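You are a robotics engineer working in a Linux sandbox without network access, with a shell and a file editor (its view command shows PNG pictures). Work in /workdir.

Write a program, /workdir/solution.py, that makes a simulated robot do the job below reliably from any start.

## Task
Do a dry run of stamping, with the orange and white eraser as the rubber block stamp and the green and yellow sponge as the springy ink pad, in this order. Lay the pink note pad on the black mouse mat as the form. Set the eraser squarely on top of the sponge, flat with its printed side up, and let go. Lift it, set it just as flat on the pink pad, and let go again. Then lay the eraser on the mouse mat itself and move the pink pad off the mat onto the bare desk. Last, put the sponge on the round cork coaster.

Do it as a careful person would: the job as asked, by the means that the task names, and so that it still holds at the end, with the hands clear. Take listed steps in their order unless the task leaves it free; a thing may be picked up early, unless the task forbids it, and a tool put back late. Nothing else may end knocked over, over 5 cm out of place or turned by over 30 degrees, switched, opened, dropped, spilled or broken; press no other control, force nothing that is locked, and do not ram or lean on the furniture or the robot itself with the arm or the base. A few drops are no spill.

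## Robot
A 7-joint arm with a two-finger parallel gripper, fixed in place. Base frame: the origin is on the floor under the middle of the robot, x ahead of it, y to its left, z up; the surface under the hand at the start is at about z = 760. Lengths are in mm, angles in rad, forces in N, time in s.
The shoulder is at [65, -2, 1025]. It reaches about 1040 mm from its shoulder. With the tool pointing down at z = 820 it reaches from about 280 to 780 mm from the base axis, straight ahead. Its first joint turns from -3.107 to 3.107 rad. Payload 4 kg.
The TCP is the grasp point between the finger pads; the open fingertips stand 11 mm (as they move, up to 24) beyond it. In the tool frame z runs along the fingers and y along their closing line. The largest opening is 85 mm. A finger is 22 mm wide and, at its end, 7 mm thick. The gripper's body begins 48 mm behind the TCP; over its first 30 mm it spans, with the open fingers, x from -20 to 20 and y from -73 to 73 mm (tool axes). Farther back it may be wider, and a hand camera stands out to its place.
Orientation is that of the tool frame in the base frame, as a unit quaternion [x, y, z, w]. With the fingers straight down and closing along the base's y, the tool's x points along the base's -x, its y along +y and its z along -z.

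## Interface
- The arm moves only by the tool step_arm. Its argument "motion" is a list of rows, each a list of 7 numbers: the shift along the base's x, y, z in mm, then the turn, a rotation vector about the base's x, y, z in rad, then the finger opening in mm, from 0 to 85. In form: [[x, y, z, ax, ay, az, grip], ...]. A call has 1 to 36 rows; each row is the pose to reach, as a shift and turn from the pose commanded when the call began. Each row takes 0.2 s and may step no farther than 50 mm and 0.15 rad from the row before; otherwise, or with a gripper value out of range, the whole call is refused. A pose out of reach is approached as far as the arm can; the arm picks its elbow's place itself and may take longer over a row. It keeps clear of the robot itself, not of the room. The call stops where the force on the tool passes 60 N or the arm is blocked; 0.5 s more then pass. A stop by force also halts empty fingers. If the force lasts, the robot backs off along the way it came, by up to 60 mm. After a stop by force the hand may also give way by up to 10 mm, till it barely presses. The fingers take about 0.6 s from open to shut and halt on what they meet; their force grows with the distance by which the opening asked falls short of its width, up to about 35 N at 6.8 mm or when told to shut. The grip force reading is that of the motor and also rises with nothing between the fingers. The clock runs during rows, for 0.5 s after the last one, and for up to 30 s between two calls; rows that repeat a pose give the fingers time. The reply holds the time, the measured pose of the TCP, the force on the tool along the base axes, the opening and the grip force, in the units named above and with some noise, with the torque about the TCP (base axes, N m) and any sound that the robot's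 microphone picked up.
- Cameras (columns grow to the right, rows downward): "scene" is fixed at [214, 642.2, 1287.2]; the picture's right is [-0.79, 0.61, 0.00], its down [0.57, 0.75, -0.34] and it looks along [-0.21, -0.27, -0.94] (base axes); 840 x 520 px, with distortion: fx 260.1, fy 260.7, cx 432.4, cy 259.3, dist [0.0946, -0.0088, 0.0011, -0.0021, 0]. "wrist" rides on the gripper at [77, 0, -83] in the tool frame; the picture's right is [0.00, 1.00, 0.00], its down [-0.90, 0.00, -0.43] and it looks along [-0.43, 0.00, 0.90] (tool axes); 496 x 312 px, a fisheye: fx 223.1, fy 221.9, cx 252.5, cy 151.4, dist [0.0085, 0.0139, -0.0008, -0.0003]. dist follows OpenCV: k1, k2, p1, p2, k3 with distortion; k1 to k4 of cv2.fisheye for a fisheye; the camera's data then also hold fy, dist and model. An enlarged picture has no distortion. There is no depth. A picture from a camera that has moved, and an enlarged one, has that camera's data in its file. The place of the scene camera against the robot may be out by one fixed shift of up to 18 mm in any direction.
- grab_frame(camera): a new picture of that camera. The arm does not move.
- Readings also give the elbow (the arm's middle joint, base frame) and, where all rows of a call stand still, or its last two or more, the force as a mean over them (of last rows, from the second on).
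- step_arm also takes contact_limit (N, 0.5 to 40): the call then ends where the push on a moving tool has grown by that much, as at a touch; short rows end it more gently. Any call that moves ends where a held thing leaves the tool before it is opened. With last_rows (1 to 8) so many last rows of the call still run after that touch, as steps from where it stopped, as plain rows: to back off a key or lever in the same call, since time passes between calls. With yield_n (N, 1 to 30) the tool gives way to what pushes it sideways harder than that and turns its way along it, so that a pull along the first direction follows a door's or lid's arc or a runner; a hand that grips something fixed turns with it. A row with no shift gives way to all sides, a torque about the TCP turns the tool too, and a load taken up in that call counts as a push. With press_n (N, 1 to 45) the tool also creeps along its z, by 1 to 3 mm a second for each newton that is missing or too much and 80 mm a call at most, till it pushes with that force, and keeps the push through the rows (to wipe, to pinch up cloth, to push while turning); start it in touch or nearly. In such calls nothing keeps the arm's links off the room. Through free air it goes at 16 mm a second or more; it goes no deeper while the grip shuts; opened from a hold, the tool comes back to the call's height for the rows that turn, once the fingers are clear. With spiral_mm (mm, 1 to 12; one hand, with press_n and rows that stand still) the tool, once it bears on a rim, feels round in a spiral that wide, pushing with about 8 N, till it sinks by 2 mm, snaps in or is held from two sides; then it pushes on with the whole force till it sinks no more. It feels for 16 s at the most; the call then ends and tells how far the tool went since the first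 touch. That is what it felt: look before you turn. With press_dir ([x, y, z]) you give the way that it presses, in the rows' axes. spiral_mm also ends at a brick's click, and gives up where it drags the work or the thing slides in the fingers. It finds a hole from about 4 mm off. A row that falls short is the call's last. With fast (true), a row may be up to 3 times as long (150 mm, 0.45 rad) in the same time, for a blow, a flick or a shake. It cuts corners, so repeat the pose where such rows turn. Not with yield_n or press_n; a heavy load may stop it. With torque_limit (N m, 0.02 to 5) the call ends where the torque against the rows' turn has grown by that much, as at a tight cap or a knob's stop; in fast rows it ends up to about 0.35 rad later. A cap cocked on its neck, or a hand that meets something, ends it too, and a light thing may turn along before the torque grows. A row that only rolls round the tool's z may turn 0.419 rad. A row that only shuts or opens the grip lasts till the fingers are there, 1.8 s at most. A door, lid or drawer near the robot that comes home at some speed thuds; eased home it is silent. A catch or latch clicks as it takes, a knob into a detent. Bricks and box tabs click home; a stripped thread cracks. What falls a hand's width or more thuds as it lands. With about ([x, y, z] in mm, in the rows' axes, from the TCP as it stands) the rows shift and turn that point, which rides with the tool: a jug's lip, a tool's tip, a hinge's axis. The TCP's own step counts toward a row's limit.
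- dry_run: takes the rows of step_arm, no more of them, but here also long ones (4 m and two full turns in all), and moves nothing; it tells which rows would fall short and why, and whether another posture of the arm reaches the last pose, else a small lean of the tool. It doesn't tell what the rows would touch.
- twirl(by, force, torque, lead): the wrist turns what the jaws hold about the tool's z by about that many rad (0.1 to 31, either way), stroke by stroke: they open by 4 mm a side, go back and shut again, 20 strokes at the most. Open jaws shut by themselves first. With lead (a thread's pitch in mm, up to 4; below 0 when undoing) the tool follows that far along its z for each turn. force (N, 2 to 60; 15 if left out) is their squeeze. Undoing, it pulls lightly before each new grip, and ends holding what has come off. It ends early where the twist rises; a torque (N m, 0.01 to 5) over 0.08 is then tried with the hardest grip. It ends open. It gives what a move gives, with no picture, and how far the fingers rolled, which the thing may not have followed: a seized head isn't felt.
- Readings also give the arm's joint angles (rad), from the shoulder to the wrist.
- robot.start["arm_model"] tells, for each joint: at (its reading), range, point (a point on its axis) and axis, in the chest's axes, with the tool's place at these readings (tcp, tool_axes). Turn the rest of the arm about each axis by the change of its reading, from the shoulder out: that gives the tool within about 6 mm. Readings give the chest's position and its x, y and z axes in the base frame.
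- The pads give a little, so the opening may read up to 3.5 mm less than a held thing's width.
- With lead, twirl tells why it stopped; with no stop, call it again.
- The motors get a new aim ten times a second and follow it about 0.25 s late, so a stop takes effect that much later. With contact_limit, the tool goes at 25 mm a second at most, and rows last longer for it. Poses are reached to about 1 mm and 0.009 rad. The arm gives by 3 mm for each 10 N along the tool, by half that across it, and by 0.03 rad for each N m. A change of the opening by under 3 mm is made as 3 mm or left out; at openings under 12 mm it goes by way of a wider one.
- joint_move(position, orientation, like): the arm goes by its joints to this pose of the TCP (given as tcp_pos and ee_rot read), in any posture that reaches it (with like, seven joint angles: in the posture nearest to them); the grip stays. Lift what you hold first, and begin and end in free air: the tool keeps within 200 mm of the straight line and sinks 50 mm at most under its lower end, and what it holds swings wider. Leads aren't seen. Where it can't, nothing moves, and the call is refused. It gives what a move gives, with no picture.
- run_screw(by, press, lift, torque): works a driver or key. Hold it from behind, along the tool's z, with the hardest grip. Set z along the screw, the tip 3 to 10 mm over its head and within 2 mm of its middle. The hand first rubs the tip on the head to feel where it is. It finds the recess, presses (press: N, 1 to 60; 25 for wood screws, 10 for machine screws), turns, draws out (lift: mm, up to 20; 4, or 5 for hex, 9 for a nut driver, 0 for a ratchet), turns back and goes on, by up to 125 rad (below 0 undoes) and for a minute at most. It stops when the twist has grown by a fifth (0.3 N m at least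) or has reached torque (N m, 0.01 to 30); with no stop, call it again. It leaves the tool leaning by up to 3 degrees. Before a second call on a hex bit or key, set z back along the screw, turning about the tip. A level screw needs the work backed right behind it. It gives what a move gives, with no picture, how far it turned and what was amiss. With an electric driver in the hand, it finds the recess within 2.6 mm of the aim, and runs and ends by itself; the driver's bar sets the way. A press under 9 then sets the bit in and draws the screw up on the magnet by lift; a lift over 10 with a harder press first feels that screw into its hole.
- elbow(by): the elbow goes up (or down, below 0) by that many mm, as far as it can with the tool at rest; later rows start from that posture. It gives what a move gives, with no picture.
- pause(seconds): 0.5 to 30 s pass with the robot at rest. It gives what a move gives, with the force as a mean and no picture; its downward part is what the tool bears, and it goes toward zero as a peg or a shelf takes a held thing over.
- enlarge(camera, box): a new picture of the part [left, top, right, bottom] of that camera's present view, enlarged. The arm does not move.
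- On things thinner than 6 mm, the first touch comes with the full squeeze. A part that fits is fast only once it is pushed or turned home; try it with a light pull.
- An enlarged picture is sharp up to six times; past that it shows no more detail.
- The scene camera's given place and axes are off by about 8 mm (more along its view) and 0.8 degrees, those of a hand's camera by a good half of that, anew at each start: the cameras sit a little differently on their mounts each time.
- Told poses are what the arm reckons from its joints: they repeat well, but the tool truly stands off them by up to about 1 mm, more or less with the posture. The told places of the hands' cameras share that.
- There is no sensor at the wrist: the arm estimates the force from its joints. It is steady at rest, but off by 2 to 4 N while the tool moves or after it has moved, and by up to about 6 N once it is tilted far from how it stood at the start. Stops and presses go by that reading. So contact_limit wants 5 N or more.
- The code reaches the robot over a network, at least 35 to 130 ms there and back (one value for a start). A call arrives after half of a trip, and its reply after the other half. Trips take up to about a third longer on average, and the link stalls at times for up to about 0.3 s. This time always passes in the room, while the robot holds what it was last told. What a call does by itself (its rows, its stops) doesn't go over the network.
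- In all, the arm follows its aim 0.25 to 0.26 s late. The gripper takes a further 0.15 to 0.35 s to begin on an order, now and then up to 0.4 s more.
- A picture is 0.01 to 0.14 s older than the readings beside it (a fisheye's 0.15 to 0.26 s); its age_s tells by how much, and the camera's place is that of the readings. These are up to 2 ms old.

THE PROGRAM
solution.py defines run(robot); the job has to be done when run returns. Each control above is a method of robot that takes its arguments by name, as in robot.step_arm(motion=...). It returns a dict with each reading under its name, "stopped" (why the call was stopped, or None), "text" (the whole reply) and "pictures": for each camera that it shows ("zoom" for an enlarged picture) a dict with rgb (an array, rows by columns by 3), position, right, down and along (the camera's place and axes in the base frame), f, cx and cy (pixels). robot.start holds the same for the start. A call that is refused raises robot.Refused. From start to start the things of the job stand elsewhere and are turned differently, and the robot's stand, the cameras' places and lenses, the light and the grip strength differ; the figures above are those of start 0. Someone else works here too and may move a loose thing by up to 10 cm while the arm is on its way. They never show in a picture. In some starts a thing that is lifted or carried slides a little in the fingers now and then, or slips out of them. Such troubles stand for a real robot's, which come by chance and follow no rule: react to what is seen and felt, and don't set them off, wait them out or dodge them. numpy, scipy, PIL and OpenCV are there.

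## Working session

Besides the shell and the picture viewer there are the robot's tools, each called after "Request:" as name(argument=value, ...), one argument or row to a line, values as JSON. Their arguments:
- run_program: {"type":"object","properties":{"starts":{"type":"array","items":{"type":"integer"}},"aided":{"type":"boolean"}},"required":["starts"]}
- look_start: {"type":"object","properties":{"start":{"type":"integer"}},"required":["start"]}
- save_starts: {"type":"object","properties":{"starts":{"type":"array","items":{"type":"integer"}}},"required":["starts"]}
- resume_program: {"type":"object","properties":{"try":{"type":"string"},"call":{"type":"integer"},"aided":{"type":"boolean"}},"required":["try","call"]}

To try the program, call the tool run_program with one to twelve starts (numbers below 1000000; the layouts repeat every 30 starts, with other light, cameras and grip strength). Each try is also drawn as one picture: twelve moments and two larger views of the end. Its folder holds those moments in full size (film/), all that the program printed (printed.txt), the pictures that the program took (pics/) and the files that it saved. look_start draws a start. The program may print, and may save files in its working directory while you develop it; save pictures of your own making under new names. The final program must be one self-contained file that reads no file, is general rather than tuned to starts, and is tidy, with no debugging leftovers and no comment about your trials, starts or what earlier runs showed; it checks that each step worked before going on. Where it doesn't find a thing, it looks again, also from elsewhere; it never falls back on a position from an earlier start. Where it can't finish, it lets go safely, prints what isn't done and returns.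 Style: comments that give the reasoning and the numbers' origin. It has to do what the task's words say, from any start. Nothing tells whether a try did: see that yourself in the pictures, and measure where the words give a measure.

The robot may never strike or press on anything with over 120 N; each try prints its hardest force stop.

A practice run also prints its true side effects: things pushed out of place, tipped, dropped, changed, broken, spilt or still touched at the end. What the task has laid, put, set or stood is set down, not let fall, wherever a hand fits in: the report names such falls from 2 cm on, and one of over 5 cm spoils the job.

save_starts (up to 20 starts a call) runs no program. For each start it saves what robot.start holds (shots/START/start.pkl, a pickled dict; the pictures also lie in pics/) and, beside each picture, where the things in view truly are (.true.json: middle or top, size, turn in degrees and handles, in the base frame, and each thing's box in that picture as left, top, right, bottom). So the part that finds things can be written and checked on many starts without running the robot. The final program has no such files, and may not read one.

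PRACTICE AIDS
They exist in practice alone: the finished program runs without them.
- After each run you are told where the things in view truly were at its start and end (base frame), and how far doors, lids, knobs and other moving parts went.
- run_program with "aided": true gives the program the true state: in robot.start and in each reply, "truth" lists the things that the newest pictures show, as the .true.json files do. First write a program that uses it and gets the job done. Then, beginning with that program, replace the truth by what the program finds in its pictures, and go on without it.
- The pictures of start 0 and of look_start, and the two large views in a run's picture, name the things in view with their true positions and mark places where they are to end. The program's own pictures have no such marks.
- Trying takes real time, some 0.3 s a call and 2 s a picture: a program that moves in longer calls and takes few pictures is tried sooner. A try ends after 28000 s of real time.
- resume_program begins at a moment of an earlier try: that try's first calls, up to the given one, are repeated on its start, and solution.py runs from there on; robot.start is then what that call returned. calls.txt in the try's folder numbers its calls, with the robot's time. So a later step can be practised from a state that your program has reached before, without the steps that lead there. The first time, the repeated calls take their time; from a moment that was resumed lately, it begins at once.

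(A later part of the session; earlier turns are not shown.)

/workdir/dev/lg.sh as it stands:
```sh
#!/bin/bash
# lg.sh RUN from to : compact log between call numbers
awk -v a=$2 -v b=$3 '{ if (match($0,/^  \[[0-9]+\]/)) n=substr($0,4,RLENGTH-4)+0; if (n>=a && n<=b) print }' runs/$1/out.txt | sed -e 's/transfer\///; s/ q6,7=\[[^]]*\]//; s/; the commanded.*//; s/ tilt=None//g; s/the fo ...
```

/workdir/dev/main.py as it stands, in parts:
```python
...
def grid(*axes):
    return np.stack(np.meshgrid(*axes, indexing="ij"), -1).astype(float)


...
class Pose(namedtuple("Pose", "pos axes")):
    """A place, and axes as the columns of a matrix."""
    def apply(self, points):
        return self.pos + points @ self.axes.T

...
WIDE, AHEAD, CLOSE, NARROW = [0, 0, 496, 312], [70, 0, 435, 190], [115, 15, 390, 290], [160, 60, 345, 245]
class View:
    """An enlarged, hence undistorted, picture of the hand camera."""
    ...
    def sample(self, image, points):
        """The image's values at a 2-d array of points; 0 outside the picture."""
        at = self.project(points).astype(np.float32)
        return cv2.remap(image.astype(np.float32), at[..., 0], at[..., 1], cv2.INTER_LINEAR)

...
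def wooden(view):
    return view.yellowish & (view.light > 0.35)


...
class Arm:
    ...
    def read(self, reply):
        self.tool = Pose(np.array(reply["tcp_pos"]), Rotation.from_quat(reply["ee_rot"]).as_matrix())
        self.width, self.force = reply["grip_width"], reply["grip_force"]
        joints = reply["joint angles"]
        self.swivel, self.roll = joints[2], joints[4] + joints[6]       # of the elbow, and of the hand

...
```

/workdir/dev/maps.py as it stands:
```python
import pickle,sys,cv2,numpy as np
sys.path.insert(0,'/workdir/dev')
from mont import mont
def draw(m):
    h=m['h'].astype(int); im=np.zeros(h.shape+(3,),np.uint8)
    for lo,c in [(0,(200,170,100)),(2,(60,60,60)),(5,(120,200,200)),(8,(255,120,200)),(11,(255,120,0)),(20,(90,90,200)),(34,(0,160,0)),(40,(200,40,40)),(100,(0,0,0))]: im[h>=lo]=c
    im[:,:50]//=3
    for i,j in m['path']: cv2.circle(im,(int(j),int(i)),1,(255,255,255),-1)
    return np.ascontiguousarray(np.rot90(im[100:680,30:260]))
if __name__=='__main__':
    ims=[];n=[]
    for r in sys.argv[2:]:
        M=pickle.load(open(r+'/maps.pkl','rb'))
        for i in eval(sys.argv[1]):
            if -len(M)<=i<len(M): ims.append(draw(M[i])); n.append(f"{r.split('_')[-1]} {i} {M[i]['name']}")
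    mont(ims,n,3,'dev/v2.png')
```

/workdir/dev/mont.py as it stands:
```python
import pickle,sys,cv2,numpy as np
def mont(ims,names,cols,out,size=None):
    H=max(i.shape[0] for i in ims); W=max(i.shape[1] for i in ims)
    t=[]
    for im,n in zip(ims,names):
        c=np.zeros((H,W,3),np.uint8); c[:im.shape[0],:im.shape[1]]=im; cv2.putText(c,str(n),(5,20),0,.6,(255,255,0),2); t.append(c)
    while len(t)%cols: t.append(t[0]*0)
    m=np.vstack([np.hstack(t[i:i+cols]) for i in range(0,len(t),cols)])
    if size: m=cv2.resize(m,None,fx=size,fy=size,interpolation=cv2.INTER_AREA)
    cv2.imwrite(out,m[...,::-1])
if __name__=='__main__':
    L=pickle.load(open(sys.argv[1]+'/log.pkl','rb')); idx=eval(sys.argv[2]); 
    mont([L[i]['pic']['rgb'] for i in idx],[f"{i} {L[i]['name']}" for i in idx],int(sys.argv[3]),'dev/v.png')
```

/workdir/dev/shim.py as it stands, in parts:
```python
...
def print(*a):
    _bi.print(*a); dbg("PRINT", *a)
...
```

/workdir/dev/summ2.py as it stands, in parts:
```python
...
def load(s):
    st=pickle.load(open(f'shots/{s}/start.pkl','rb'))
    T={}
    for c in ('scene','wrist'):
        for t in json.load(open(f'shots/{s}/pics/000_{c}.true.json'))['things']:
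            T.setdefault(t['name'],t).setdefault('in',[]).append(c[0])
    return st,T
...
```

View /workdir/dev/v.png

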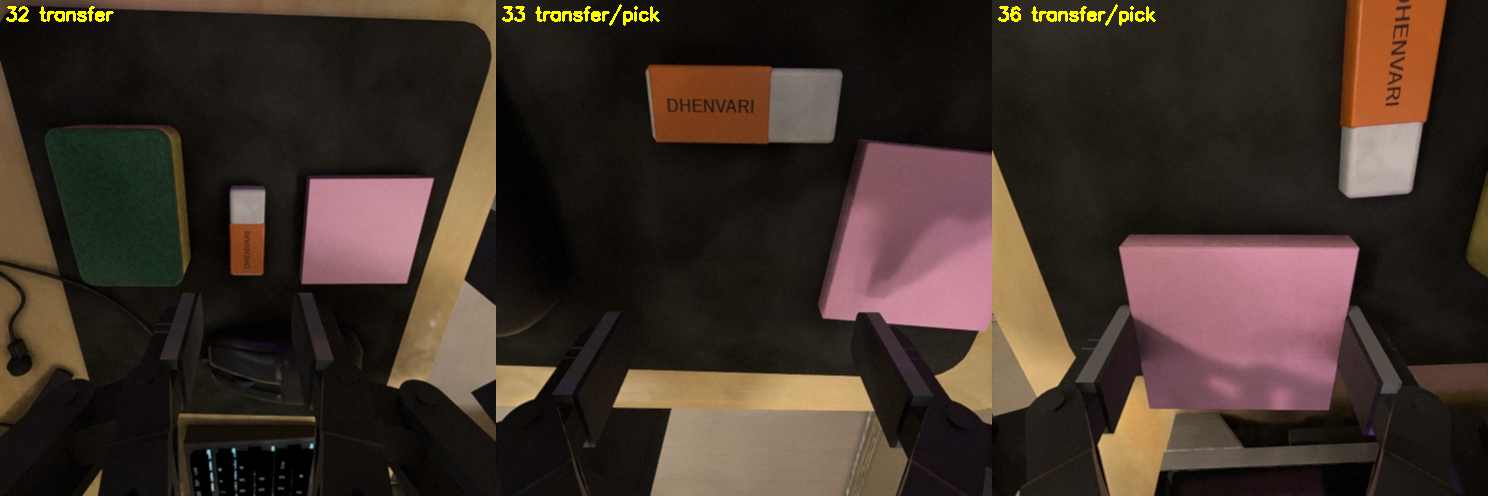

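Request:
run_program(
  starts=[36,37,38,40,41,44,45],
  aided=true,
)

```text
start 36: the program ran to its end; ended at 225 s after 132 calls; force stops 0; side effects: none; picture: runs/014_start36/film.png
truly, at the start (base frame, mm): sticky notes middle [350.0, 421.0, 765.0], turned -45.0 degrees; mouse mat middle [611.0, 339.0, 761.0], turned -46.0 degrees; eraser middle [81.0, 656.0, 766.0], turned -53.0 degrees; sponge middle [700.0, 346.0, 779.0]; plywood desk top [601.0, 530.0, 760.0], turned -45.0 degrees; coaster middle [95.0, 781.0, 763.0], turned -45.0 degrees; computer mouse middle [533.0, 364.0, 783.0], turned -45.0 degrees; right mouse button middle [565.0, 380.0, 789.0], slid to -0.0 (shut 0.0, open 1.0); scroll wheel middle [553.0, 390.0, 786.0], turned to -0.0 degrees (shut 0.0, open 360.0); left mouse button middle [542.0, 400.0, 789.0], slid to -0.0 (shut 0.0, open 1.0); number pad enter key middle [440.0, 436.0, 786.0], slid to -0.0 (shut 0.0, open 4.0); number pad dot key middle [420.0, 443.0, 785.0], slid to -0.0 (shut 0.0, open 4.0); number pad three key middle [433.0, 456.0, 786.0], slid to -0.0 (shut 0.0, open 4.0); computer glass door middle [834.0, 295.0, 996.0], turned to 0.0 degrees (shut 0.0, open 48.0); number pad plus key middle [467.0, 463.0, 788.0], slid to -0.0 (shut 0.0, open 4.0); number pad six key middle [447.0, 470.0, 787.0], slid to -0.0 (shut 0.0, open 4.0)
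truly, at the end (base frame, mm): sticky notes middle [354.0, 420.0, 765.0], turned -45.0 degrees; mouse mat middle [611.0, 339.0, 761.0], turned -46.0 degrees; eraser middle [631.0, 313.0, 769.0], turned 135.0 degrees; sponge middle [93.0, 787.0, 782.0]; plywood desk top [601.0, 530.0, 760.0], turned -45.0 degrees; coaster middle [95.0, 781.0, 763.0], turned -45.0 degrees; right mouse button middle [565.0, 380.0, 789.0], slid to -0.0 (shut 0.0, open 1.0); scroll wheel middle [554.0, 390.0, 786.0], turned to -0.0 degrees (shut 0.0, open 360.0); computer mouse middle [533.0, 364.0, 783.0], turned -45.0 degrees; left mouse button middle [542.0, 400.0, 789.0], slid to -0.0 (shut 0.0, open 1.0); forward thumb button middle [517.0, 394.0, 784.0], slid to -0.0 (shut 0.0, open 1.0); number pad plus key middle [467.0, 463.0, 788.0], slid to -0.0 (shut 0.0, open 4.0); number pad enter key middle [440.0, 436.0, 786.0], slid to -0.0 (shut 0.0, open 4.0); number pad minus key middle [487.0, 484.0, 790.0], slid to -0.0 (shut 0.0, open 4.0); lock key middle [504.0, 501.0, 791.0], slid to -0.0 (shut 0.0, open 4.0); number pad six key middle [447.0, 470.0, 787.0], slid to -0.0 (shut 0.0, open 4.0)
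truly, parts that move: right mouse button slides from 0 (shut) to 1 (open) mm: -0 at the start, -0 to -0 on the way, -0 at the end; scroll wheel turns from 0 (shut) to 360 (open) degrees: -0 at the start, -0 to -0 on the way, -0 at the end; left mouse button slides from 0 (shut) to 1 (open) mm: -0 at the start, -0 to -0 on the way, -0 at the end; number pad enter key slides from 0 (shut) to 4 (open) mm: -0 at the start, -0 to -0 on the way, -0 at the end; number pad dot key slides from 0 (shut) to 4 (open) mm: -0 at the start, -0 to -0 on the way, -0 at the end; number pad three key slides from 0 (shut) to 4 (open) mm: -0 at the start, -0 to -0 on the way, -0 at the end; computer glass door turns from 0 (shut) to 48 (open) degrees: 0 at the start, 0 to 0 on the way, 0 at the end; number pad plus key slides from 0 (shut) to 4 (open) mm: -0 at the start, -0 to -0 on the way, -0 at the end
Done.

start 37: the program ran to its end; ended at 250 s after 143 calls; force stops 0; side effects: none; picture: runs/014_start37/film.png
truly, at the start (base frame, mm): sticky notes middle [279.0, 421.0, 765.0], turned -45.0 degrees; mouse mat middle [540.0, 339.0, 761.0], turned -46.0 degrees; eraser middle [41.0, 655.0, 766.0], turned -130.0 degrees; sponge middle [629.0, 347.0, 779.0]; plywood desk top [530.0, 531.0, 760.0], turned -45.0 degrees; coaster middle [60.0, 839.0, 763.0], turned 64.0 degrees; second ctrl key middle [259.0, 531.0, 785.0], slid to -0.0 (shut 0.0, open 4.0); left key middle [278.0, 513.0, 785.0], slid to -0.0 (shut 0.0, open 4.0); menu key middle [242.0, 548.0, 785.0], slid to -0.0 (shut 0.0, open 4.0); down key middle [291.0, 500.0, 785.0], slid to -0.0 (shut 0.0, open 4.0); fn key middle [225.0, 565.0, 785.0], slid to -0.0 (shut 0.0, open 4.0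); right key middle [305.0, 486.0, 785.0], slid to -0.0 (shut 0.0, open 4.0); second shift key middle [262.0, 555.0, 786.0], slid to -0.0 (shut 0.0, open 4.0); second alt key middle [208.0, 581.0, 785.0], slid to -0.0 (shut 0.0, open 4.0); up key middle [305.0, 513.0, 786.0], slid to -0.0 (shut 0.0, open 4.0); slash key middle [237.0, 580.0, 786.0], slid to -0.0 (shut 0.0, open 4.0)
truly, at the end (base frame, mm): sticky notes middle [283.0, 418.0, 765.0], turned -45.0 degrees; mouse mat middle [540.0, 339.0, 761.0], turned -46.0 degrees; eraser middle [560.0, 305.0, 769.0], turned -45.0 degrees; sponge middle [64.0, 841.0, 782.0]; plywood desk top [530.0, 531.0, 760.0], turned -45.0 degrees; coaster middle [60.0, 839.0, 763.0], turned 64.0 degrees; right mouse button middle [494.0, 380.0, 789.0], slid to -0.0 (shut 0.0, open 1.0); computer mouse middle [462.0, 365.0, 783.0], turned -45.0 degrees; scroll wheel middle [483.0, 390.0, 786.0], turned to -0.0 degrees (shut 0.0, open 360.0); left mouse button middle [471.0, 400.0, 789.0], slid to -0.0 (shut 0.0, open 1.0); back thumb button middle [436.0, 382.0, 784.0], slid to -0.0 (shut 0.0, open 1.0); forward thumb button middle [446.0, 394.0, 784.0], slid to -0.0 (shut 0.0, open 1.0); number pad enter key middle [369.0, 436.0, 786.0], slid to -0.0 (shut 0.0, open 4.0); number pad plus key middle [396.0, 464.0, 788.0], slid to -0.0 (shut 0.0, open 4.0); number pad minus key middle [416.0, 484.0, 790.0], slid to -0.0 (shut 0.0, open 4.0); lock key middle [433.0, 501.0, 791.0], slid to -0.0 (shut 0.0, open 4.0)
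truly, parts that move: second ctrl key slides from 0 (shut) to 4 (open) mm: -0 at the start, -0 to -0 on the way, -0 at the end; left key slides from 0 (shut) to 4 (open) mm: -0 at the start, -0 to -0 on the way, -0 at the end; menu key slides from 0 (shut) to 4 (open) mm: -0 at the start, -0 to -0 on the way, -0 at the end; down key slides from 0 (shut) to 4 (open) mm: -0 at the start, -0 to -0 on the way, -0 at the end; fn key slides from 0 (shut) to 4 (open) mm: -0 at the start, -0 to -0 on the way, -0 at the end; right key slides from 0 (shut) to 4 (open) mm: -0 at the start, -0 to -0 on the way, -0 at the end; second shift key slides from 0 (shut) to 4 (open) mm: -0 at the start, -0 to -0 on the way, -0 at the end; second alt key slides from 0 (shut) to 4 (open) mm: -0 at the start, -0 to -0 on the way, -0 at the end
Mishap: stopped in row 10: the held thing left the tool; the commanded pose is now the measured one
Done.

start 38: the program ran to its end; ended at 247 s after 135 calls; force stops 0; side effects: none; picture: runs/014_start38/film.png
truly, at the start (base frame, mm): sticky notes middle [350.0, 350.0, 765.0], turned -45.0 degrees; mouse mat middle [611.0, 268.0, 761.0], turned -46.0 degrees; eraser middle [178.0, 513.0, 766.0], turned 48.0 degrees; sponge middle [700.0, 276.0, 779.0]; plywood desk top [601.0, 460.0, 760.0], turned -45.0 degrees; coaster middle [127.0, 762.0, 763.0], turned -53.0 degrees; right key middle [376.0, 415.0, 785.0], slid to -0.0 (shut 0.0, open 4.0); down key middle [362.0, 429.0, 785.0], slid to -0.0 (shut 0.0, open 4.0); number pad zero key middle [400.0, 392.0, 785.0], slid to -0.0 (shut 0.0, open 4.0); number pad one key middle [406.0, 412.0, 786.0], slid to -0.0 (shut 0.0, open 4.0); up key middle [375.0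, 442.0, 786.0], slid to -0.0 (shut 0.0, open 4.0); left key middle [349.0, 442.0, 785.0], slid to -0.0 (shut 0.0, open 4.0); number pad two key middle [420.0, 399.0, 786.0], slid to -0.0 (shut 0.0, open 4.0); number pad four key middle [419.0, 426.0, 787.0], slid to -0.0 (shut 0.0, open 4.0); number pad dot key middle [420.0, 372.0, 785.0], slid to -0.0 (shut 0.0, open 4.0); number pad five key middle [433.0, 413.0, 787.0], slid to -0.0 (shut 0.0, open 4.0)
truly, at the end (base frame, mm): sticky notes middle [354.0, 348.0, 765.0], turned -135.0 degrees; mouse mat middle [611.0, 268.0, 761.0], turned -46.0 degrees; eraser middle [631.0, 242.0, 769.0], turned -45.0 degrees; sponge middle [133.0, 764.0, 782.0]; plywood desk top [601.0, 460.0, 760.0], turned -45.0 degrees; coaster middle [127.0, 762.0, 763.0], turned -53.0 degrees; right mouse button middle [565.0, 309.0, 789.0], slid to -0.0 (shut 0.0, open 1.0); scroll wheel middle [554.0, 319.0, 786.0], turned to -0.0 degrees (shut 0.0, open 360.0); computer mouse middle [533.0, 294.0, 783.0], turned -45.0 degrees; left mouse button middle [542.0, 329.0, 789.0], slid to -0.0 (shut 0.0, open 1.0); forward thumb button middle [517.0, 323.0, 784.0], slid to -0.0 (shut 0.0, open 1.0); number pad plus key middle [467.0, 393.0, 788.0], slid to -0.0 (shut 0.0, open 4.0); number pad enter key middle [440.0, 366.0, 786.0], slid to -0.0 (shut 0.0, open 4.0); number pad minus key middle [487.0, 413.0, 790.0], slid to -0.0 (shut 0.0, open 4.0); lock key middle [504.0, 430.0, 791.0], slid to -0.0 (shut 0.0, open 4.0); number pad six key middle [447.0, 399.0, 787.0], slid to -0.0 (shut 0.0, open 4.0)
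truly, parts that move: right key slides from 0 (shut) to 4 (open) mm: -0 at the start, -0 to -0 on the way, -0 at the end; down key slides from 0 (shut) to 4 (open) mm: -0 at the start, -0 to -0 on the way, -0 at the end; number pad zero key slides from 0 (shut) to 4 (open) mm: -0 at the start, -0 to -0 on the way, -0 at the end; number pad one key slides from 0 (shut) to 4 (open) mm: -0 at the start, -0 to -0 on the way, -0 at the end; up key slides from 0 (shut) to 4 (open) mm: -0 at the start, -0 to -0 on the way, -0 at the end; left key slides from 0 (shut) to 4 (open) mm: -0 at the start, -0 to -0 on the way, -0 at the end; number pad two key slides from 0 (shut) to 4 (open) mm: -0 at the start, -0 to -0 on the way, -0 at the end; number pad four key slides from 0 (shut) to 4 (open) mm: -0 at the start, -0 to -0 on the way, -0 at the end
Mishap: the note pad is no longer where it was
Done.

start 40: the program ran to its end; ended at 232 s after 132 calls; force stops 0; side effects: none; picture: runs/014_start40/film.png
truly, at the start (base frame, mm): sticky notes middle [385.0, 385.0, 765.0], turned -45.0 degrees; mouse mat middle [646.0, 303.0, 761.0], turned -46.0 degrees; eraser middle [222.0, 529.0, 766.0], turned -57.0 degrees; sponge middle [735.0, 311.0, 779.0]; plywood desk top [636.0, 495.0, 760.0], turned -45.0 degrees; coaster middle [211.0, 834.0, 763.0], turned 49.0 degrees; computer mouse middle [568.0, 329.0, 783.0], turned -45.0 degrees; right mouse button middle [600.0, 344.0, 789.0], slid to -0.0 (shut 0.0, open 1.0); left mouse button middle [577.0, 364.0, 789.0], slid to -0.0 (shut 0.0, open 1.0); number pad enter key middle [476.0, 401.0, 786.0], slid to -0.0 (shut 0.0, open 4.0); number pad dot key middle [455.0, 407.0, 785.0],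 slid to -0.0 (shut 0.0, open 4.0); number pad three key middle [469.0, 421.0, 786.0], slid to -0.0 (shut 0.0, open 4.0); number pad zero key middle [435.0, 427.0, 785.0], slid to -0.0 (shut 0.0, open 4.0); number pad plus key middle [502.0, 428.0, 788.0], slid to -0.0 (shut 0.0, open 4.0); number pad two key middle [455.0, 434.0, 786.0], slid to -0.0 (shut 0.0, open 4.0); number pad six key middle [482.0, 435.0, 787.0], slid to -0.0 (shut 0.0, open 4.0)
truly, at the end (base frame, mm): sticky notes middle [324.0, 448.0, 765.0], turned -44.0 degrees; mouse mat middle [646.0, 303.0, 761.0], turned -46.0 degrees; eraser middle [668.0, 274.0, 769.0], turned -45.0 degrees; sponge middle [211.0, 836.0, 782.0]; plywood desk top [636.0, 495.0, 760.0], turned -45.0 degrees; coaster middle [211.0, 834.0, 763.0], turned 49.0 degrees; right mouse button middle [600.0, 344.0, 789.0], slid to -0.0 (shut 0.0, open 1.0); scroll wheel middle [589.0, 354.0, 786.0], turned to -0.0 degrees (shut 0.0, open 360.0); computer mouse middle [568.0, 329.0, 783.0], turned -45.0 degrees; left mouse button middle [578.0, 364.0, 789.0], slid to -0.0 (shut 0.0, open 1.0); forward thumb button middle [552.0, 358.0, 784.0], slid to -0.0 (shut 0.0, open 1.0); number pad plus key middle [502.0, 428.0, 788.0], slid to -0.0 (shut 0.0, open 4.0); number pad enter key middle [476.0, 401.0, 786.0], slid to -0.0 (shut 0.0, open 4.0); number pad minus key middle [522.0, 448.0, 790.0], slid to -0.0 (shut 0.0, open 4.0); lock key middle [539.0, 466.0, 791.0], slid to -0.0 (shut 0.0, open 4.0); number pad six key middle [482.0, 435.0, 787.0], slid to -0.0 (shut 0.0, open 4.0)
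truly, parts that move: right mouse button slides from 0 (shut) to 1 (open) mm: -0 at the start, -0 to -0 on the way, -0 at the end; left mouse button slides from 0 (shut) to 1 (open) mm: -0 at the start, -0 to -0 on the way, -0 at the end; number pad enter key slides from 0 (shut) to 4 (open) mm: -0 at the start, -0 to -0 on the way, -0 at the end; number pad dot key slides from 0 (shut) to 4 (open) mm: -0 at the start, -0 to -0 on the way, -0 at the end; number pad three key slides from 0 (shut) to 4 (open) mm: -0 at the start, -0 to -0 on the way, -0 at the end; number pad zero key slides from 0 (shut) to 4 (open) mm: -0 at the start, -0 to -0 on the way, -0 at the end; number pad plus key slides from 0 (shut) to 4 (open) mm: -0 at the start, -0 to -0 on the way, -0 at the end; number pad two key slides from 0 (shut) to 4 (open) mm: -0 at the start, -0 to -0 on the way, -0 at the end
Done.

start 41: the program ran to its end; ended at 218 s after 127 calls; force stops 0; side effects: none; picture: runs/014_start41/film.png
truly, at the start (base frame, mm): sticky notes middle [287.0, 393.0, 765.0], turned -42.0 degrees; mouse mat middle [575.0, 304.0, 761.0], turned -46.0 degrees; eraser middle [184.0, 511.0, 766.0], turned -54.0 degrees; sponge middle [665.0, 311.0, 779.0]; plywood desk top [565.0, 495.0, 760.0], turned -45.0 degrees; coaster middle [97.0, 808.0, 763.0], turned 158.0 degrees; number pad dot key middle [384.0, 408.0, 785.0], slid to -0.0 (shut 0.0, open 4.0); number pad enter key middle [405.0, 401.0, 786.0], slid to -0.0 (shut 0.0, open 4.0); number pad zero key middle [364.0, 428.0, 785.0], slid to -0.0 (shut 0.0, open 4.0); number pad three key middle [398.0, 421.0, 786.0], slid to -0.0 (shut 0.0, open 4.0); number pad two key middle [384.0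, 434.0, 786.0], slid to -0.0 (shut 0.0, open 4.0); right key middle [340.0, 451.0, 785.0], slid to -0.0 (shut 0.0, open 4.0); number pad one key middle [371.0, 448.0, 786.0], slid to -0.0 (shut 0.0, open 4.0); number pad six key middle [411.0, 435.0, 787.0], slid to -0.0 (shut 0.0, open 4.0); back thumb button middle [471.0, 346.0, 784.0], slid to -0.0 (shut 0.0, open 1.0); number pad five key middle [397.0, 448.0, 787.0], slid to -0.0 (shut 0.0, open 4.0)
truly, at the end (base frame, mm): sticky notes middle [321.0, 385.0, 765.0], turned -45.0 degrees; mouse mat middle [576.0, 304.0, 761.0], turned -46.0 degrees; eraser middle [590.0, 282.0, 769.0], turned -45.0 degrees; sponge middle [102.0, 810.0, 782.0]; plywood desk top [565.0, 495.0, 760.0], turned -45.0 degrees; coaster middle [97.0, 807.0, 763.0], turned 158.0 degrees; right mouse button middle [529.0, 345.0, 789.0], slid to -0.0 (shut 0.0, open 1.0); scroll wheel middle [518.0, 355.0, 786.0], turned to -0.0 degrees (shut 0.0, open 360.0); computer mouse middle [498.0, 329.0, 783.0], turned -45.0 degrees; left mouse button middle [507.0, 364.0, 789.0], slid to -0.0 (shut 0.0, open 1.0); back thumb button middle [471.0, 346.0, 784.0], slid to -0.0 (shut 0.0, open 1.0); forward thumb button middle [481.0, 359.0, 784.0], slid to -0.0 (shut 0.0, open 1.0); number pad plus key middle [431.0, 428.0, 788.0], slid to -0.0 (shut 0.0, open 4.0); number pad enter key middle [405.0, 401.0, 786.0], slid to -0.0 (shut 0.0, open 4.0); number pad minus key middle [451.0, 449.0, 790.0], slid to -0.0 (shut 0.0, open 4.0); lock key middle [468.0, 466.0, 791.0], slid to -0.0 (shut 0.0, open 4.0)
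truly, parts that move: number pad dot key slides from 0 (shut) to 4 (open) mm: -0 at the start, -0 to -0 on the way, -0 at the end; number pad enter key slides from 0 (shut) to 4 (open) mm: -0 at the start, -0 to -0 on the way, -0 at the end; number pad zero key slides from 0 (shut) to 4 (open) mm: -0 at the start, -0 to -0 on the way, -0 at the end; number pad three key slides from 0 (shut) to 4 (open) mm: -0 at the start, -0 to -0 on the way, -0 at the end; number pad two key slides from 0 (shut) to 4 (open) mm: -0 at the start, -0 to -0 on the way, -0 at the end; right key slides from 0 (shut) to 4 (open) mm: -0 at the start, -0 to -0 on the way, -0 at the end; number pad one key slides from 0 (shut) to 4 (open) mm: -0 at the start, -0 to -0 on the way, -0 at the end; number pad six key slides from 0 (shut) to 4 (open) mm: -0 at the start, -0 to -0 on the way, -0 at the end
Done.

start 44: the program ran to its end; ended at 238 s after 137 calls; force stops 0; side effects: none; picture: runs/014_start44/film.png
truly, at the start (base frame, mm): sticky notes middle [279.0, 350.0, 765.0], turned -45.0 degrees; mouse mat middle [540.0, 268.0, 761.0], turned -46.0 degrees; eraser middle [196.0, 392.0, 766.0], turned -32.0 degrees; sponge middle [629.0, 276.0, 779.0]; plywood desk top [530.0, 460.0, 760.0], turned -45.0 degrees; coaster middle [-12.0, 700.0, 763.0], turned -71.0 degrees; right key middle [305.0, 416.0, 785.0], slid to -0.0 (shut 0.0, open 4.0); number pad zero key middle [329.0, 392.0, 785.0], slid to -0.0 (shut 0.0, open 4.0); down key middle [291.0, 429.0, 785.0], slid to -0.0 (shut 0.0, open 4.0); number pad one key middle [335.0, 412.0, 786.0], slid to -0.0 (shut 0.0, open 4.0); left key middle [278.0, 442.0, 785.0], slid to -0.0 (shut 0.0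, open 4.0); up key middle [305.0, 442.0, 786.0], slid to -0.0 (shut 0.0, open 4.0); number pad dot key middle [349.0, 372.0, 785.0], slid to -0.0 (shut 0.0, open 4.0); number pad two key middle [349.0, 399.0, 786.0], slid to -0.0 (shut 0.0, open 4.0); number pad four key middle [349.0, 426.0, 787.0], slid to -0.0 (shut 0.0, open 4.0); number pad three key middle [362.0, 386.0, 786.0], slid to -0.0 (shut 0.0, open 4.0)
truly, at the end (base frame, mm): sticky notes middle [212.0, 419.0, 765.0], turned -45.0 degrees; mouse mat middle [540.0, 268.0, 761.0], turned -46.0 degrees; eraser middle [558.0, 239.0, 769.0], turned 135.0 degrees; sponge middle [-10.0, 702.0, 782.0]; plywood desk top [530.0, 460.0, 760.0], turned -45.0 degrees; coaster middle [-12.0, 700.0, 763.0], turned -71.0 degrees; right mouse button middle [494.0, 309.0, 789.0], slid to -0.0 (shut 0.0, open 1.0); scroll wheel middle [483.0, 319.0, 786.0], turned to -0.0 degrees (shut 0.0, open 360.0); computer mouse middle [462.0, 294.0, 783.0], turned -45.0 degrees; left mouse button middle [471.0, 329.0, 789.0], slid to -0.0 (shut 0.0, open 1.0); back thumb button middle [436.0, 311.0, 784.0], slid to -0.0 (shut 0.0, open 1.0); forward thumb button middle [446.0, 323.0, 784.0], slid to -0.0 (shut 0.0, open 1.0); number pad enter key middle [369.0, 366.0, 786.0], slid to -0.0 (shut 0.0, open 4.0); number pad plus key middle [396.0, 393.0, 788.0], slid to -0.0 (shut 0.0, open 4.0); number pad minus key middle [416.0, 413.0, 790.0], slid to -0.0 (shut 0.0, open 4.0); lock key middle [433.0, 430.0, 791.0], slid to -0.0 (shut 0.0, open 4.0)
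truly, parts that move: right key slides from 0 (shut) to 4 (open) mm: -0 at the start, -0 to -0 on the way, -0 at the end; number pad zero key slides from 0 (shut) to 4 (open) mm: -0 at the start, -0 to -0 on the way, -0 at the end; down key slides from 0 (shut) to 4 (open) mm: -0 at the start, -0 to -0 on the way, -0 at the end; number pad one key slides from 0 (shut) to 4 (open) mm: -0 at the start, -0 to -0 on the way, -0 at the end; left key slides from 0 (shut) to 4 (open) mm: -0 at the start, -0 to -0 on the way, -0 at the end; up key slides from 0 (shut) to 4 (open) mm: -0 at the start, -0 to -0 on the way, -0 at the end; number pad dot key slides from 0 (shut) to 4 (open) mm: -0 at the start, -0 to -0 on the way, -0 at the end; number pad two key slides from 0 (shut) to 4 (open) mm: -0 at the start, -0 to -0 on the way, -0 at the end
Mishap: the eraser is no longer where it was
Done.

start 45: the program ran to its end; ended at 243 s after 138 calls; force stops 0; side effects: none; picture: runs/014_start45/film.png
truly, at the start (base frame, mm): sticky notes middle [350.0, 350.0, 765.0], turned -45.0 degrees; mouse mat middle [611.0, 268.0, 761.0], turned -46.0 degrees; eraser middle [199.0, 491.0, 766.0], turned -117.0 degrees; sponge middle [700.0, 276.0, 779.0]; plywood desk top [601.0, 460.0, 760.0], turned -45.0 degrees; coaster middle [95.0, 711.0, 763.0], turned -45.0 degrees; computer mouse middle [533.0, 294.0, 783.0], turned -45.0 degrees; right mouse button middle [565.0, 309.0, 789.0], slid to -0.0 (shut 0.0, open 1.0); scroll wheel middle [553.0, 319.0, 786.0], turned to -0.0 degrees (shut 0.0, open 360.0); left mouse button middle [542.0, 329.0, 789.0], slid to -0.0 (shut 0.0, open 1.0); number pad enter key middle [440.0, 366.0, 786.0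], slid to -0.0 (shut 0.0, open 4.0); number pad dot key middle [420.0, 372.0, 785.0], slid to -0.0 (shut 0.0, open 4.0); number pad plus key middle [467.0, 393.0, 788.0], slid to -0.0 (shut 0.0, open 4.0); number pad three key middle [433.0, 386.0, 786.0], slid to -0.0 (shut 0.0, open 4.0); number pad six key middle [446.0, 399.0, 787.0], slid to -0.0 (shut 0.0, open 4.0); number pad minus key middle [487.0, 413.0, 790.0], slid to -0.0 (shut 0.0, open 4.0)
truly, at the end (base frame, mm): sticky notes middle [357.0, 344.0, 765.0], turned -45.0 degrees; mouse mat middle [611.0, 268.0, 761.0], turned -46.0 degrees; eraser middle [627.0, 239.0, 769.0], turned 135.0 degrees; sponge middle [93.0, 713.0, 782.0]; plywood desk top [601.0, 460.0, 760.0], turned -45.0 degrees; coaster middle [95.0, 711.0, 763.0], turned -45.0 degrees; right mouse button middle [564.0, 310.0, 789.0], slid to -0.0 (shut 0.0, open 1.0); scroll wheel middle [553.0, 320.0, 786.0], turned to -0.0 degrees (shut 0.0, open 360.0); computer mouse middle [532.0, 295.0, 783.0], turned -46.0 degrees; left mouse button middle [542.0, 330.0, 789.0], slid to -0.0 (shut 0.0, open 1.0); forward thumb button middle [516.0, 324.0, 784.0], slid to -0.0 (shut 0.0, open 1.0); number pad enter key middle [440.0, 366.0, 786.0], slid to -0.0 (shut 0.0, open 4.0); number pad plus key middle [467.0, 393.0, 788.0], slid to -0.0 (shut 0.0, open 4.0); number pad minus key middle [487.0, 413.0, 790.0], slid to -0.0 (shut 0.0, open 4.0); lock key middle [504.0, 430.0, 791.0], slid to -0.0 (shut 0.0, open 4.0); number pad three key middle [433.0, 386.0, 786.0], slid to -0.0 (shut 0.0, open 4.0)
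truly, parts that move: right mouse button slides from 0 (shut) to 1 (open) mm: -0 at the start, -0 to -0 on the way, -0 at the end; scroll wheel turns from 0 (shut) to 360 (open) degrees: -0 at the start, -0 to -0 on the way, -0 at the end; left mouse button slides from 0 (shut) to 1 (open) mm: -0 at the start, -0 to -0 on the way, -0 at the end; number pad enter key slides from 0 (shut) to 4 (open) mm: -0 at the start, -0 to -0 on the way, -0 at the end; number pad dot key slides from 0 (shut) to 4 (open) mm: -0 at the start, -0 to -0 on the way, -0 at the end; number pad plus key slides from 0 (shut) to 4 (open) mm: -0 at the start, -0 to -0 on the way, -0 at the end; number pad three key slides from 0 (shut) to 4 (open) mm: -0 at the start, -0 to -0 on the way, -0 at the end; number pad six key slides from 0 (shut) to 4 (open) mm: -0 at the start, -0 to -0 on the way, -0 at the end
Mishap: the eraser is no longer where it was
Done.
```

```bash
cd /workdir; cat > dev/audit.py <<'E'
import pickle,glob,sys,re,numpy as np
for run in sorted(glob.glob(sys.argv[1])):
    L=pickle.load(open(run+'/log.pkl','rb')); T={}; out=[]; moved={}
    for i,l in enumerate(L):
        new={t['name']:t for t in l.get('truth') or []}
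        for n,t in new.items():
            if n in T and n not in('eraser','sponge','sticky notes') and 'centre' in t:
                d=np.linalg.norm(np.subtract(t['centre'],T[n]['centre']))
                if d>0.7 and 'key' not in n and 'button' not in n and 'wheel' not in n: out.append(f"!{n} moved {d:.1f} before pic{i}/call{l['n']}")
        T.update(new)
        if l['name']=='transfer' and 'eraser' in new:
            e=new['eraser']; z=e['centre'][2]
            for n,zz in(('sponge',801),('sticky notes',779)):
                if abs(z-zz)<4 and n in T: out.append(f"on {n[:3]} d={np.linalg.norm(np.subtract(e['centre'],T[n]['centre'])[:2]):.1f} tilt={e.get('tilt')}")
    txt=open(run+'/out.txt').read()
    st=[int(x) for x in re.findall(r'stretch=(\d+)',txt)]; ln=sorted(set(re.findall(r'plan \S+ (\S+).*?->(\S+).*? width=(\d+).*? lean=(\S+)',txt)))
    print(run[5:],'; '.join(out),'| maxstretch',max(st),' '.join(f"{a[0]}{b[0]}{w}/{l}" for a,b,w,l in ln), 'T',re.findall(r' t=(\d+)',txt)[-1])
E
python3 dev/audit.py 'runs/01[24]*'
```

```text
012_start13 on spo d=1.0 tilt=0; on sti d=1.0 tilt=0 | maxstretch 682 em22/0.00 en22/0.25 es22/0.25 nb76/0.00 nm76/0.00 sc66/0.90 T 252
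012_start20 on spo d=2.2 tilt=0; on sti d=1.4 tilt=0; !coaster moved 1.0 before pic40/call143 | maxstretch 704 em22/0.00 en22/0.25 es22/0.00 nb76/0.00 nb76/0.25 nm76/0.00 sc66/0.75 T 272
012_start22 on spo d=2.8 tilt=0; on sti d=2.0 tilt=0; !mouse mat moved 1.0 before pic26/call87 | maxstretch 578 em22/0.00 en22/0.00 es62/0.45 nb76/0.00 nm76/0.00 sc66/0.61 T 233
012_start5 on spo d=1.4 tilt=0; on sti d=1.0 tilt=0 | maxstretch 702 em22/0.00 en22/0.00 en22/0.25 es22/0.00 es22/0.25 nb76/0.00 nm76/0.00 sc66/0.61 T 258
014_start36 on spo d=1.0 tilt=0; on sti d=1.0 tilt=0 | maxstretch 718 em22/0.00 en62/0.25 es22/0.25 nb76/0.00 nm76/0.00 sc66/0.61 T 225
014_start37 on spo d=2.8 tilt=0; on sti d=0.0 tilt=0 | maxstretch 661 em22/0.00 en22/0.00 es62/0.25 nb76/0.00 nm76/0.00 sc66/0.75 T 250
014_start38 on spo d=3.0 tilt=0; on sti d=2.0 tilt=0 | maxstretch 678 em22/0.00 en22/0.25 es22/0.25 nb76/0.00 nm76/0.00 sc66/0.61 T 247
014_start40 on spo d=1.4 tilt=0; on sti d=2.2 tilt=0 | maxstretch 681 em22/0.00 en62/0.25 es62/0.25 nb76/0.00 nm76/0.00 sc66/0.61 T 232
014_start41 !computer mouse moved 1.0 before pic12/call37; on spo d=1.4 tilt=0; !mouse mat moved 1.0 before pic22/call71; on sti d=1.0 tilt=0; !coaster moved 1.0 before pic35/call121 | maxstretch 688 em22/0.00 en22/0.25 es22/0.00 nb76/0.00 nm76/0.00 sc66/0.61 T 218
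014_start44 on spo d=0.0 tilt=0; on sti d=1.0 tilt=0 | maxstretch 640 em22/0.00 en22/0.00 es22/0.00 es62/0.00 nb76/0.00 nm76/0.00 sc66/0.61 T 238
014_start45 on spo d=4.5 tilt=1; on sti d=0.0 tilt=0; !computer mouse moved 1.4 before pic35/call118 | maxstretch 677 em22/0.00 en22/0.25 es22/0.25 nb76/0.00 nm76/0.00 sc66/0.61 T 243
```

```bash
cd /workdir; bash dev/lg.sh 014_start45 104 119 200; grep -c . runs/014_start45/out.txt; python3 - <<'E'
import pickle
M=pickle.load(open('/workdir/runs/014_start45/maps.pkl','rb')); print([(i,m['n'],m['name']) for i,m in enumerate(M)])
E
python3 dev/mont.py runs/014_start45 "[33,34,35]" 3; grep "plan" runs/014_start36/out.txt
```

```text
 [104] t=178 pick rows=1 z=778.2 w=76.2 f=24.7 F=[1.0, 0.0, 1.1] 
 [105] t=179 pick rows=3 z=792.1 w=76.2 f=24.6 F=[1.0, -0.7, 0.4] 
 [106] PIC 31 pick
 sees (0.2s) eraser [274. 156. 3.] yaw=180 err=[-0.6 1.6 -0.2] tilt=0
 [107] t=184 bring/carry rows=17 z=821.7 w=76.2 f=25.0 F=[0.9, -1.3, 0.5] 
 [108] t=190 set_down rows=28 z=775.3 w=76.2 f=25.0 F=[0.3, -0.3, 2.4] stopped in row 27: TOUCH
 [109] t=191 set_down rows=1 z=775.2 w=85.3 f=0.0 F=[1.8, 0.2, 0.5] 
 [110] t=192 set_down rows=5 z=864.9 w=84.7 f=0.1 F=[0.9, -1.0, 0.5] 
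 [111] PIC 32 transfer
 sees (0.3s) note pad [ 9. 40. 0.] yaw=90 err=[-0.9 -0.8 -0.2] tilt=0
 [112] t=196 find rows=10 z=951.8 w=84.7 f=0.0 F=[1.2, -0.8, 0.3] 
 [113] PIC 33 find
 sees (0.5s) note pad [ 8. 42. 0.] yaw=90 err=[-0.3 1.7 -0.2] tilt=0
 coaster True [-436. 116. 0.] yaw=0 err=[-4.2 -2.2 -0.2] tilt=0
 [114] t=198 find/look_over rows=7 z=882.1 w=85.3 f=0.1 F=[0.7, -0.6, 0.5] 
 [115] PIC 34 find/look_over
 sees (0.3s) 
 coaster True [-436. 118. 0.] yaw=0 err=[-2.8 -0.7 -0.2] tilt=0
 plan (0.2s) sponge->coaster width=66.0 lean=0.61 toolyaw=105 place=[-436. 118. 6.] yaw=-75 stretch=556
 [116] t=204 pick rows=19 z=868.7 w=81.9 f=0.1 F=[1.0, -0.5, 1.5] 
 [117] t=207 pick rows=14 z=838.5 w=81.9 f=0.2 F=[0.9, -0.4, 0.3] 
 [118] PIC 35 pick
 sees (0.3s) sponge [301. 233. 3.] yaw=180 err=[-1.2 0.3 -0.2]; eraser [274. 156. 3.] yaw=180 err=[-0.6 1.6 -0.2] tilt=0
 [119] t=208 pick rows=2 z=837.9 w=81.9 f=0.1 F=[0.2, -0.5, -0.1] 
193
[(0, 10, 'note pad'), (1, 12, 'note pad'), (2, 13, 'eraser'), (3, 16, 'eraser'), (4, 18, 'eraser'), (5, 19, 'eraser'), (6, 19, 'eraser'), (7, 20, 'eraser'), (8, 20, 'eraser'), (9, 21, 'eraser'), (10, 23, 'eraser'), (11, 24, 'eraser'), (12, 24, 'eraser'), (13, 25, 'eraser'), (14, 25, 'eraser'), (15, 27, 'eraser'), (16, 29, 'eraser'), (17, 30, 'note pad'), (18, 32, 'note pad'), (19, 35, 'sponge'), (20, 36, 'sponge'), (21, 37, 'sponge'), (22, 37, 'sponge'), (23, 38, 'sponge'), (24, 38, 'sponge'), (25, 42, 'end')]
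    plan (0.2s) note pad->mouse mat width=76.0 lean=0.00 toolyaw=90 place=[276.  88.   3.] yaw=-180 stretch=580
    plan (0.2s) eraser->sponge width=22.0 lean=0.25 toolyaw=-2 place=[299. 238.  35.] yaw=178 stretch=718
    plan (0.2s) eraser->sponge width=22.0 lean=0.25 toolyaw=-2 place=[299. 238.  35.] yaw=178 stretch=718
    plan (0.2s) eraser->sponge width=22.0 lean=0.25 toolyaw=-2 place=[299. 238.  35.] yaw=178 stretch=718
    plan (0.3s) eraser->note pad width=62.0 lean=0.25 toolyaw=90 place=[275.  89.  13.] yaw=180 stretch=507
    plan (0.2s) eraser->note pad width=62.0 lean=0.25 toolyaw=90 place=[275.  89.  13.] yaw=180 stretch=507
    plan (0.2s) eraser->note pad width=62.0 lean=0.25 toolyaw=90 place=[275.  89.  13.] yaw=180 stretch=507
    plan (0.2s) eraser->mouse mat width=22.0 lean=0.00 toolyaw=-0 place=[274. 166.   3.] yaw=-180 stretch=655
    plan (0.3s) note pad->bare desk width=76.0 lean=0.00 toolyaw=90 place=[ 4. 44.  0.] yaw=90 stretch=514
    plan (0.2s) sponge->coaster width=66.0 lean=0.61 toolyaw=105 place=[-438.  120.    6.] yaw=-75 stretch=631
    plan (0.3s) sponge->coaster width=66.0 lean=0.61 toolyaw=105 place=[-438.  120.    6.] yaw=-75 stretch=631
    plan (0.2s) sponge->coaster width=66.0 lean=0.61 toolyaw=105 place=[-438.  120.    6.] yaw=-75 stretch=631
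```

View /workdir/dev/v.png

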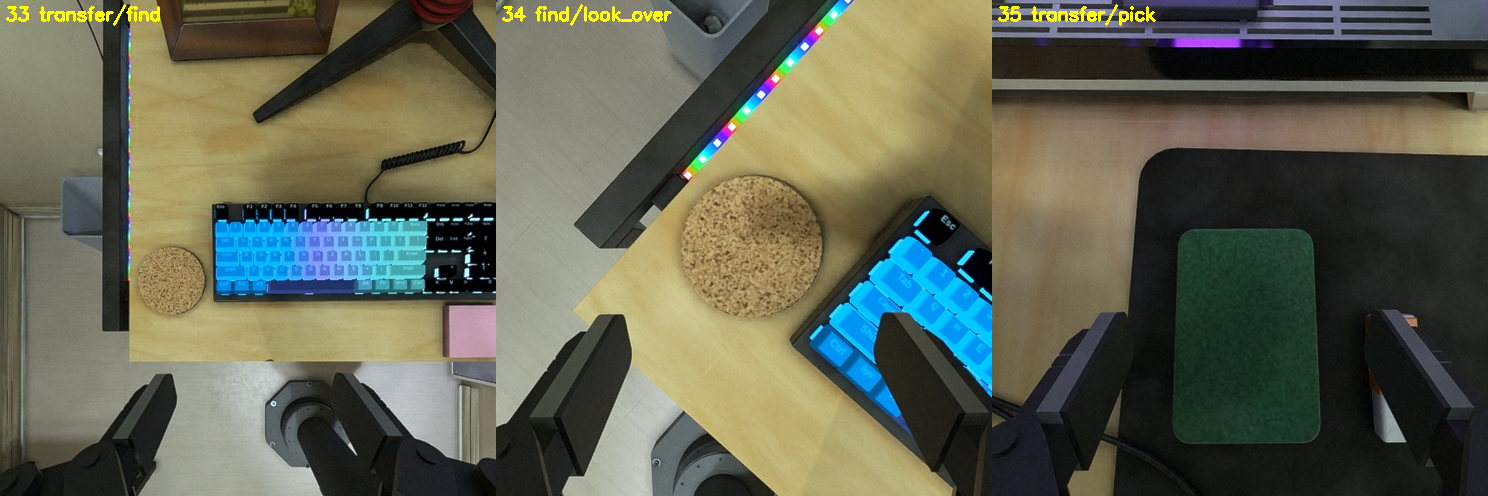

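```bash
cd /workdir; python3 dev/maps.py "[0,1,17,18,21,22]" runs/014_start45; python3 - <<'E'
import pickle
L=pickle.load(open('/workdir/runs/014_start45/log.pkl','rb'))
print([(i,t['centre'],t.get('turn')) for i,l in enumerate(L) for t in l['truth'] or [] if t['name']=='computer mouse'][-8:])
print([t for t in L[9]['truth'] if t['name']=='computer mouse'])
E
```

```text
[(26, [533.0, 294.0, 783.0], None), (27, [533.0, 294.0, 783.0], None), (28, [533.0, 294.0, 783.0], None), (29, [533.0, 294.0, 783.0], None), (30, [533.0, 294.0, 783.0], None), (31, [533.0, 294.0, 783.0], None), (35, [532.0, 295.0, 783.0], None), (41, [532.0, 295.0, 783.0], None)]
[{'name': 'computer mouse', 'centre': [533.0, 294.0, 783.0], 'size': [67.0, 127.0, 41.0], 'yaw': -45.0, 'tilt': 0, 'foot_top_z': [763.0, 804.0]}]
```

View /workdir/dev/v2.png

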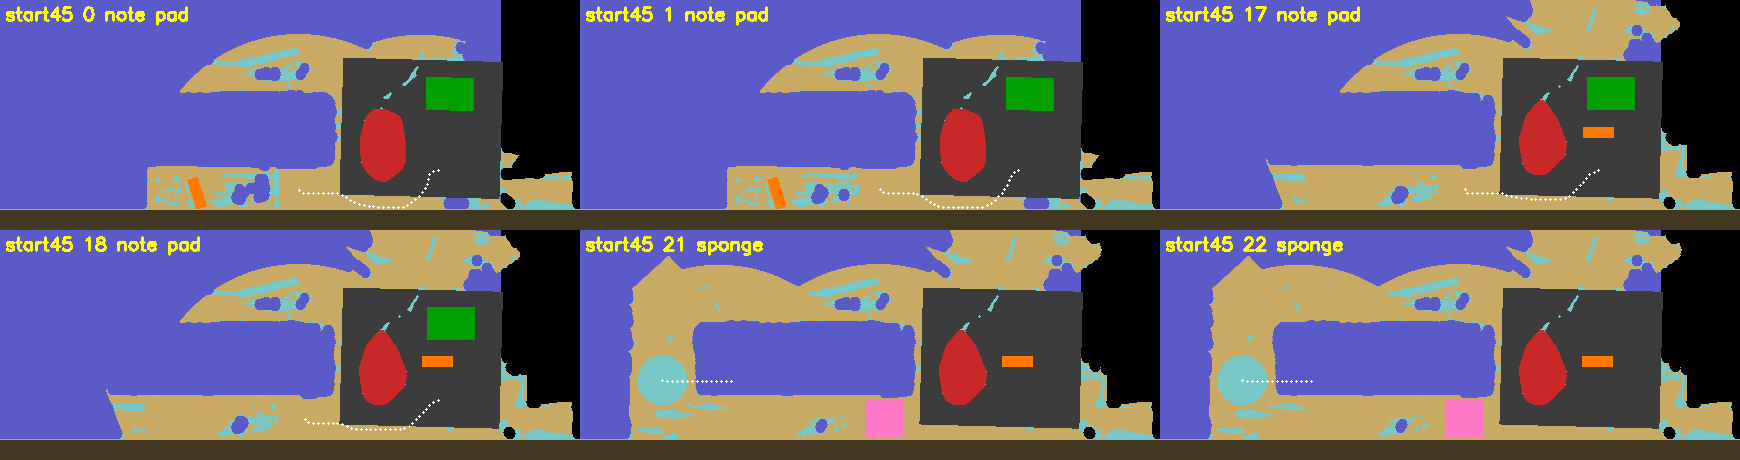

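```bash
cd /workdir; cat > dev/t16.py <<'E'
import pickle,glob,sys,numpy as np
sys.path.insert(0,'dev')
from main import *
from mont import mont
ims=[];names=[]
for run in sorted(glob.glob('runs/01[234]*')):
    L=pickle.load(open(run+'/log.pkl','rb'))
    i=next(i for i,l in enumerate(L) if l['frame'] is not None and l['box']==AHEAD); l=L[i]
    v=View(l['pic'],l['mount']); fr=Pose(*l['frame'])
    P=fr.apply(grid(np.arange(-300,250,2),np.arange(8,28,2),[0])[:,:,0])
    r,b,li=[v.sample(x,P).ravel() for x in (v.red,v.blue,v.light)]
    ok=(b<-0.2)&(r<0.45)
    print(run[5:],np.percentile(r[ok],[2,50,98]).round(2),np.percentile(b[ok],[2,50,98]).round(2),np.percentile(li[ok],[2,50]).round(2),round(v.sample(wooden(v),P).ravel()[ok].mean(),2))
    if run[-2:] in ('45','13') and '013' not in run:
        ims+= [v.rgb.astype(np.uint8),np.dstack([wooden(v)*255]*3).astype(np.uint8)]; names+=[run[5:],'']
mont(ims,names,2,'dev/v.png')
E
python3 dev/t16.py
```

```text
012_start13 [0.22 0.26 0.37] [-0.7  -0.52 -0.3 ] [0.47 0.97] 0.98
012_start20 [0.18 0.2  0.32] [-0.66 -0.49 -0.39] [0.48 0.95] 0.99
012_start22 [0.2  0.22 0.31] [-0.57 -0.48 -0.38] [0.68 0.94] 0.99
012_start5 [0.19 0.21 0.27] [-0.55 -0.5  -0.31] [0.58 0.99] 0.98
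013_start30 [0.17 0.19 0.26] [-0.58 -0.5  -0.34] [0.55 0.95] 0.98
013_start31 [0.17 0.21 0.31] [-0.61 -0.47 -0.32] [0.46 0.95] 0.98
013_start33 [0.17 0.19 0.3 ] [-0.64 -0.48 -0.3 ] [0.48 0.95] 0.98
013_start34 [0.17 0.19 0.25] [-0.57 -0.49 -0.4 ] [0.65 0.97] 1.0
013_start36 [0.2  0.21 0.28] [-0.57 -0.5  -0.4 ] [0.78 0.98] 1.0
013_start37 [0.15 0.17 0.24] [-0.53 -0.46 -0.38] [0.64 0.98] 0.99
013_start38 [0.16 0.19 0.33] [-0.67 -0.47 -0.35] [0.47 1.  ] 0.99
013_start40 [0.2  0.22 0.32] [-0.52 -0.44 -0.31] [0.69 0.93] 0.98
013_start41 [0.18 0.2  0.27] [-0.57 -0.49 -0.35] [0.57 0.95] 0.99
013_start42 [0.18 0.21 0.29] [-0.65 -0.51 -0.36] [0.47 0.95] 0.98
013_start44 [0.2  0.22 0.32] [-0.59 -0.46 -0.31] [0.47 0.95] 0.98
013_start45 [0.03 0.05 0.16] [-0.53 -0.39 -0.3 ] [0.5  0.99] 0.61
014_start36 [0.2  0.21 0.28] [-0.57 -0.5  -0.4 ] [0.78 0.98] 1.0
014_start37 [0.15 0.17 0.24] [-0.53 -0.46 -0.38] [0.64 0.98] 0.99
014_start38 [0.17 0.2  0.32] [-0.67 -0.48 -0.38] [0.47 0.96] 0.99
014_start40 [0.2  0.22 0.31] [-0.51 -0.43 -0.32] [0.68 0.94] 0.98
014_start41 [0.18 0.2  0.27] [-0.57 -0.49 -0.36] [0.58 0.95] 0.99
014_start44 [0.2  0.22 0.32] [-0.59 -0.45 -0.31] [0.47 0.95] 0.98
014_start45 [0.03 0.05 0.17] [-0.53 -0.39 -0.31] [0.49 0.99] 0.62
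```

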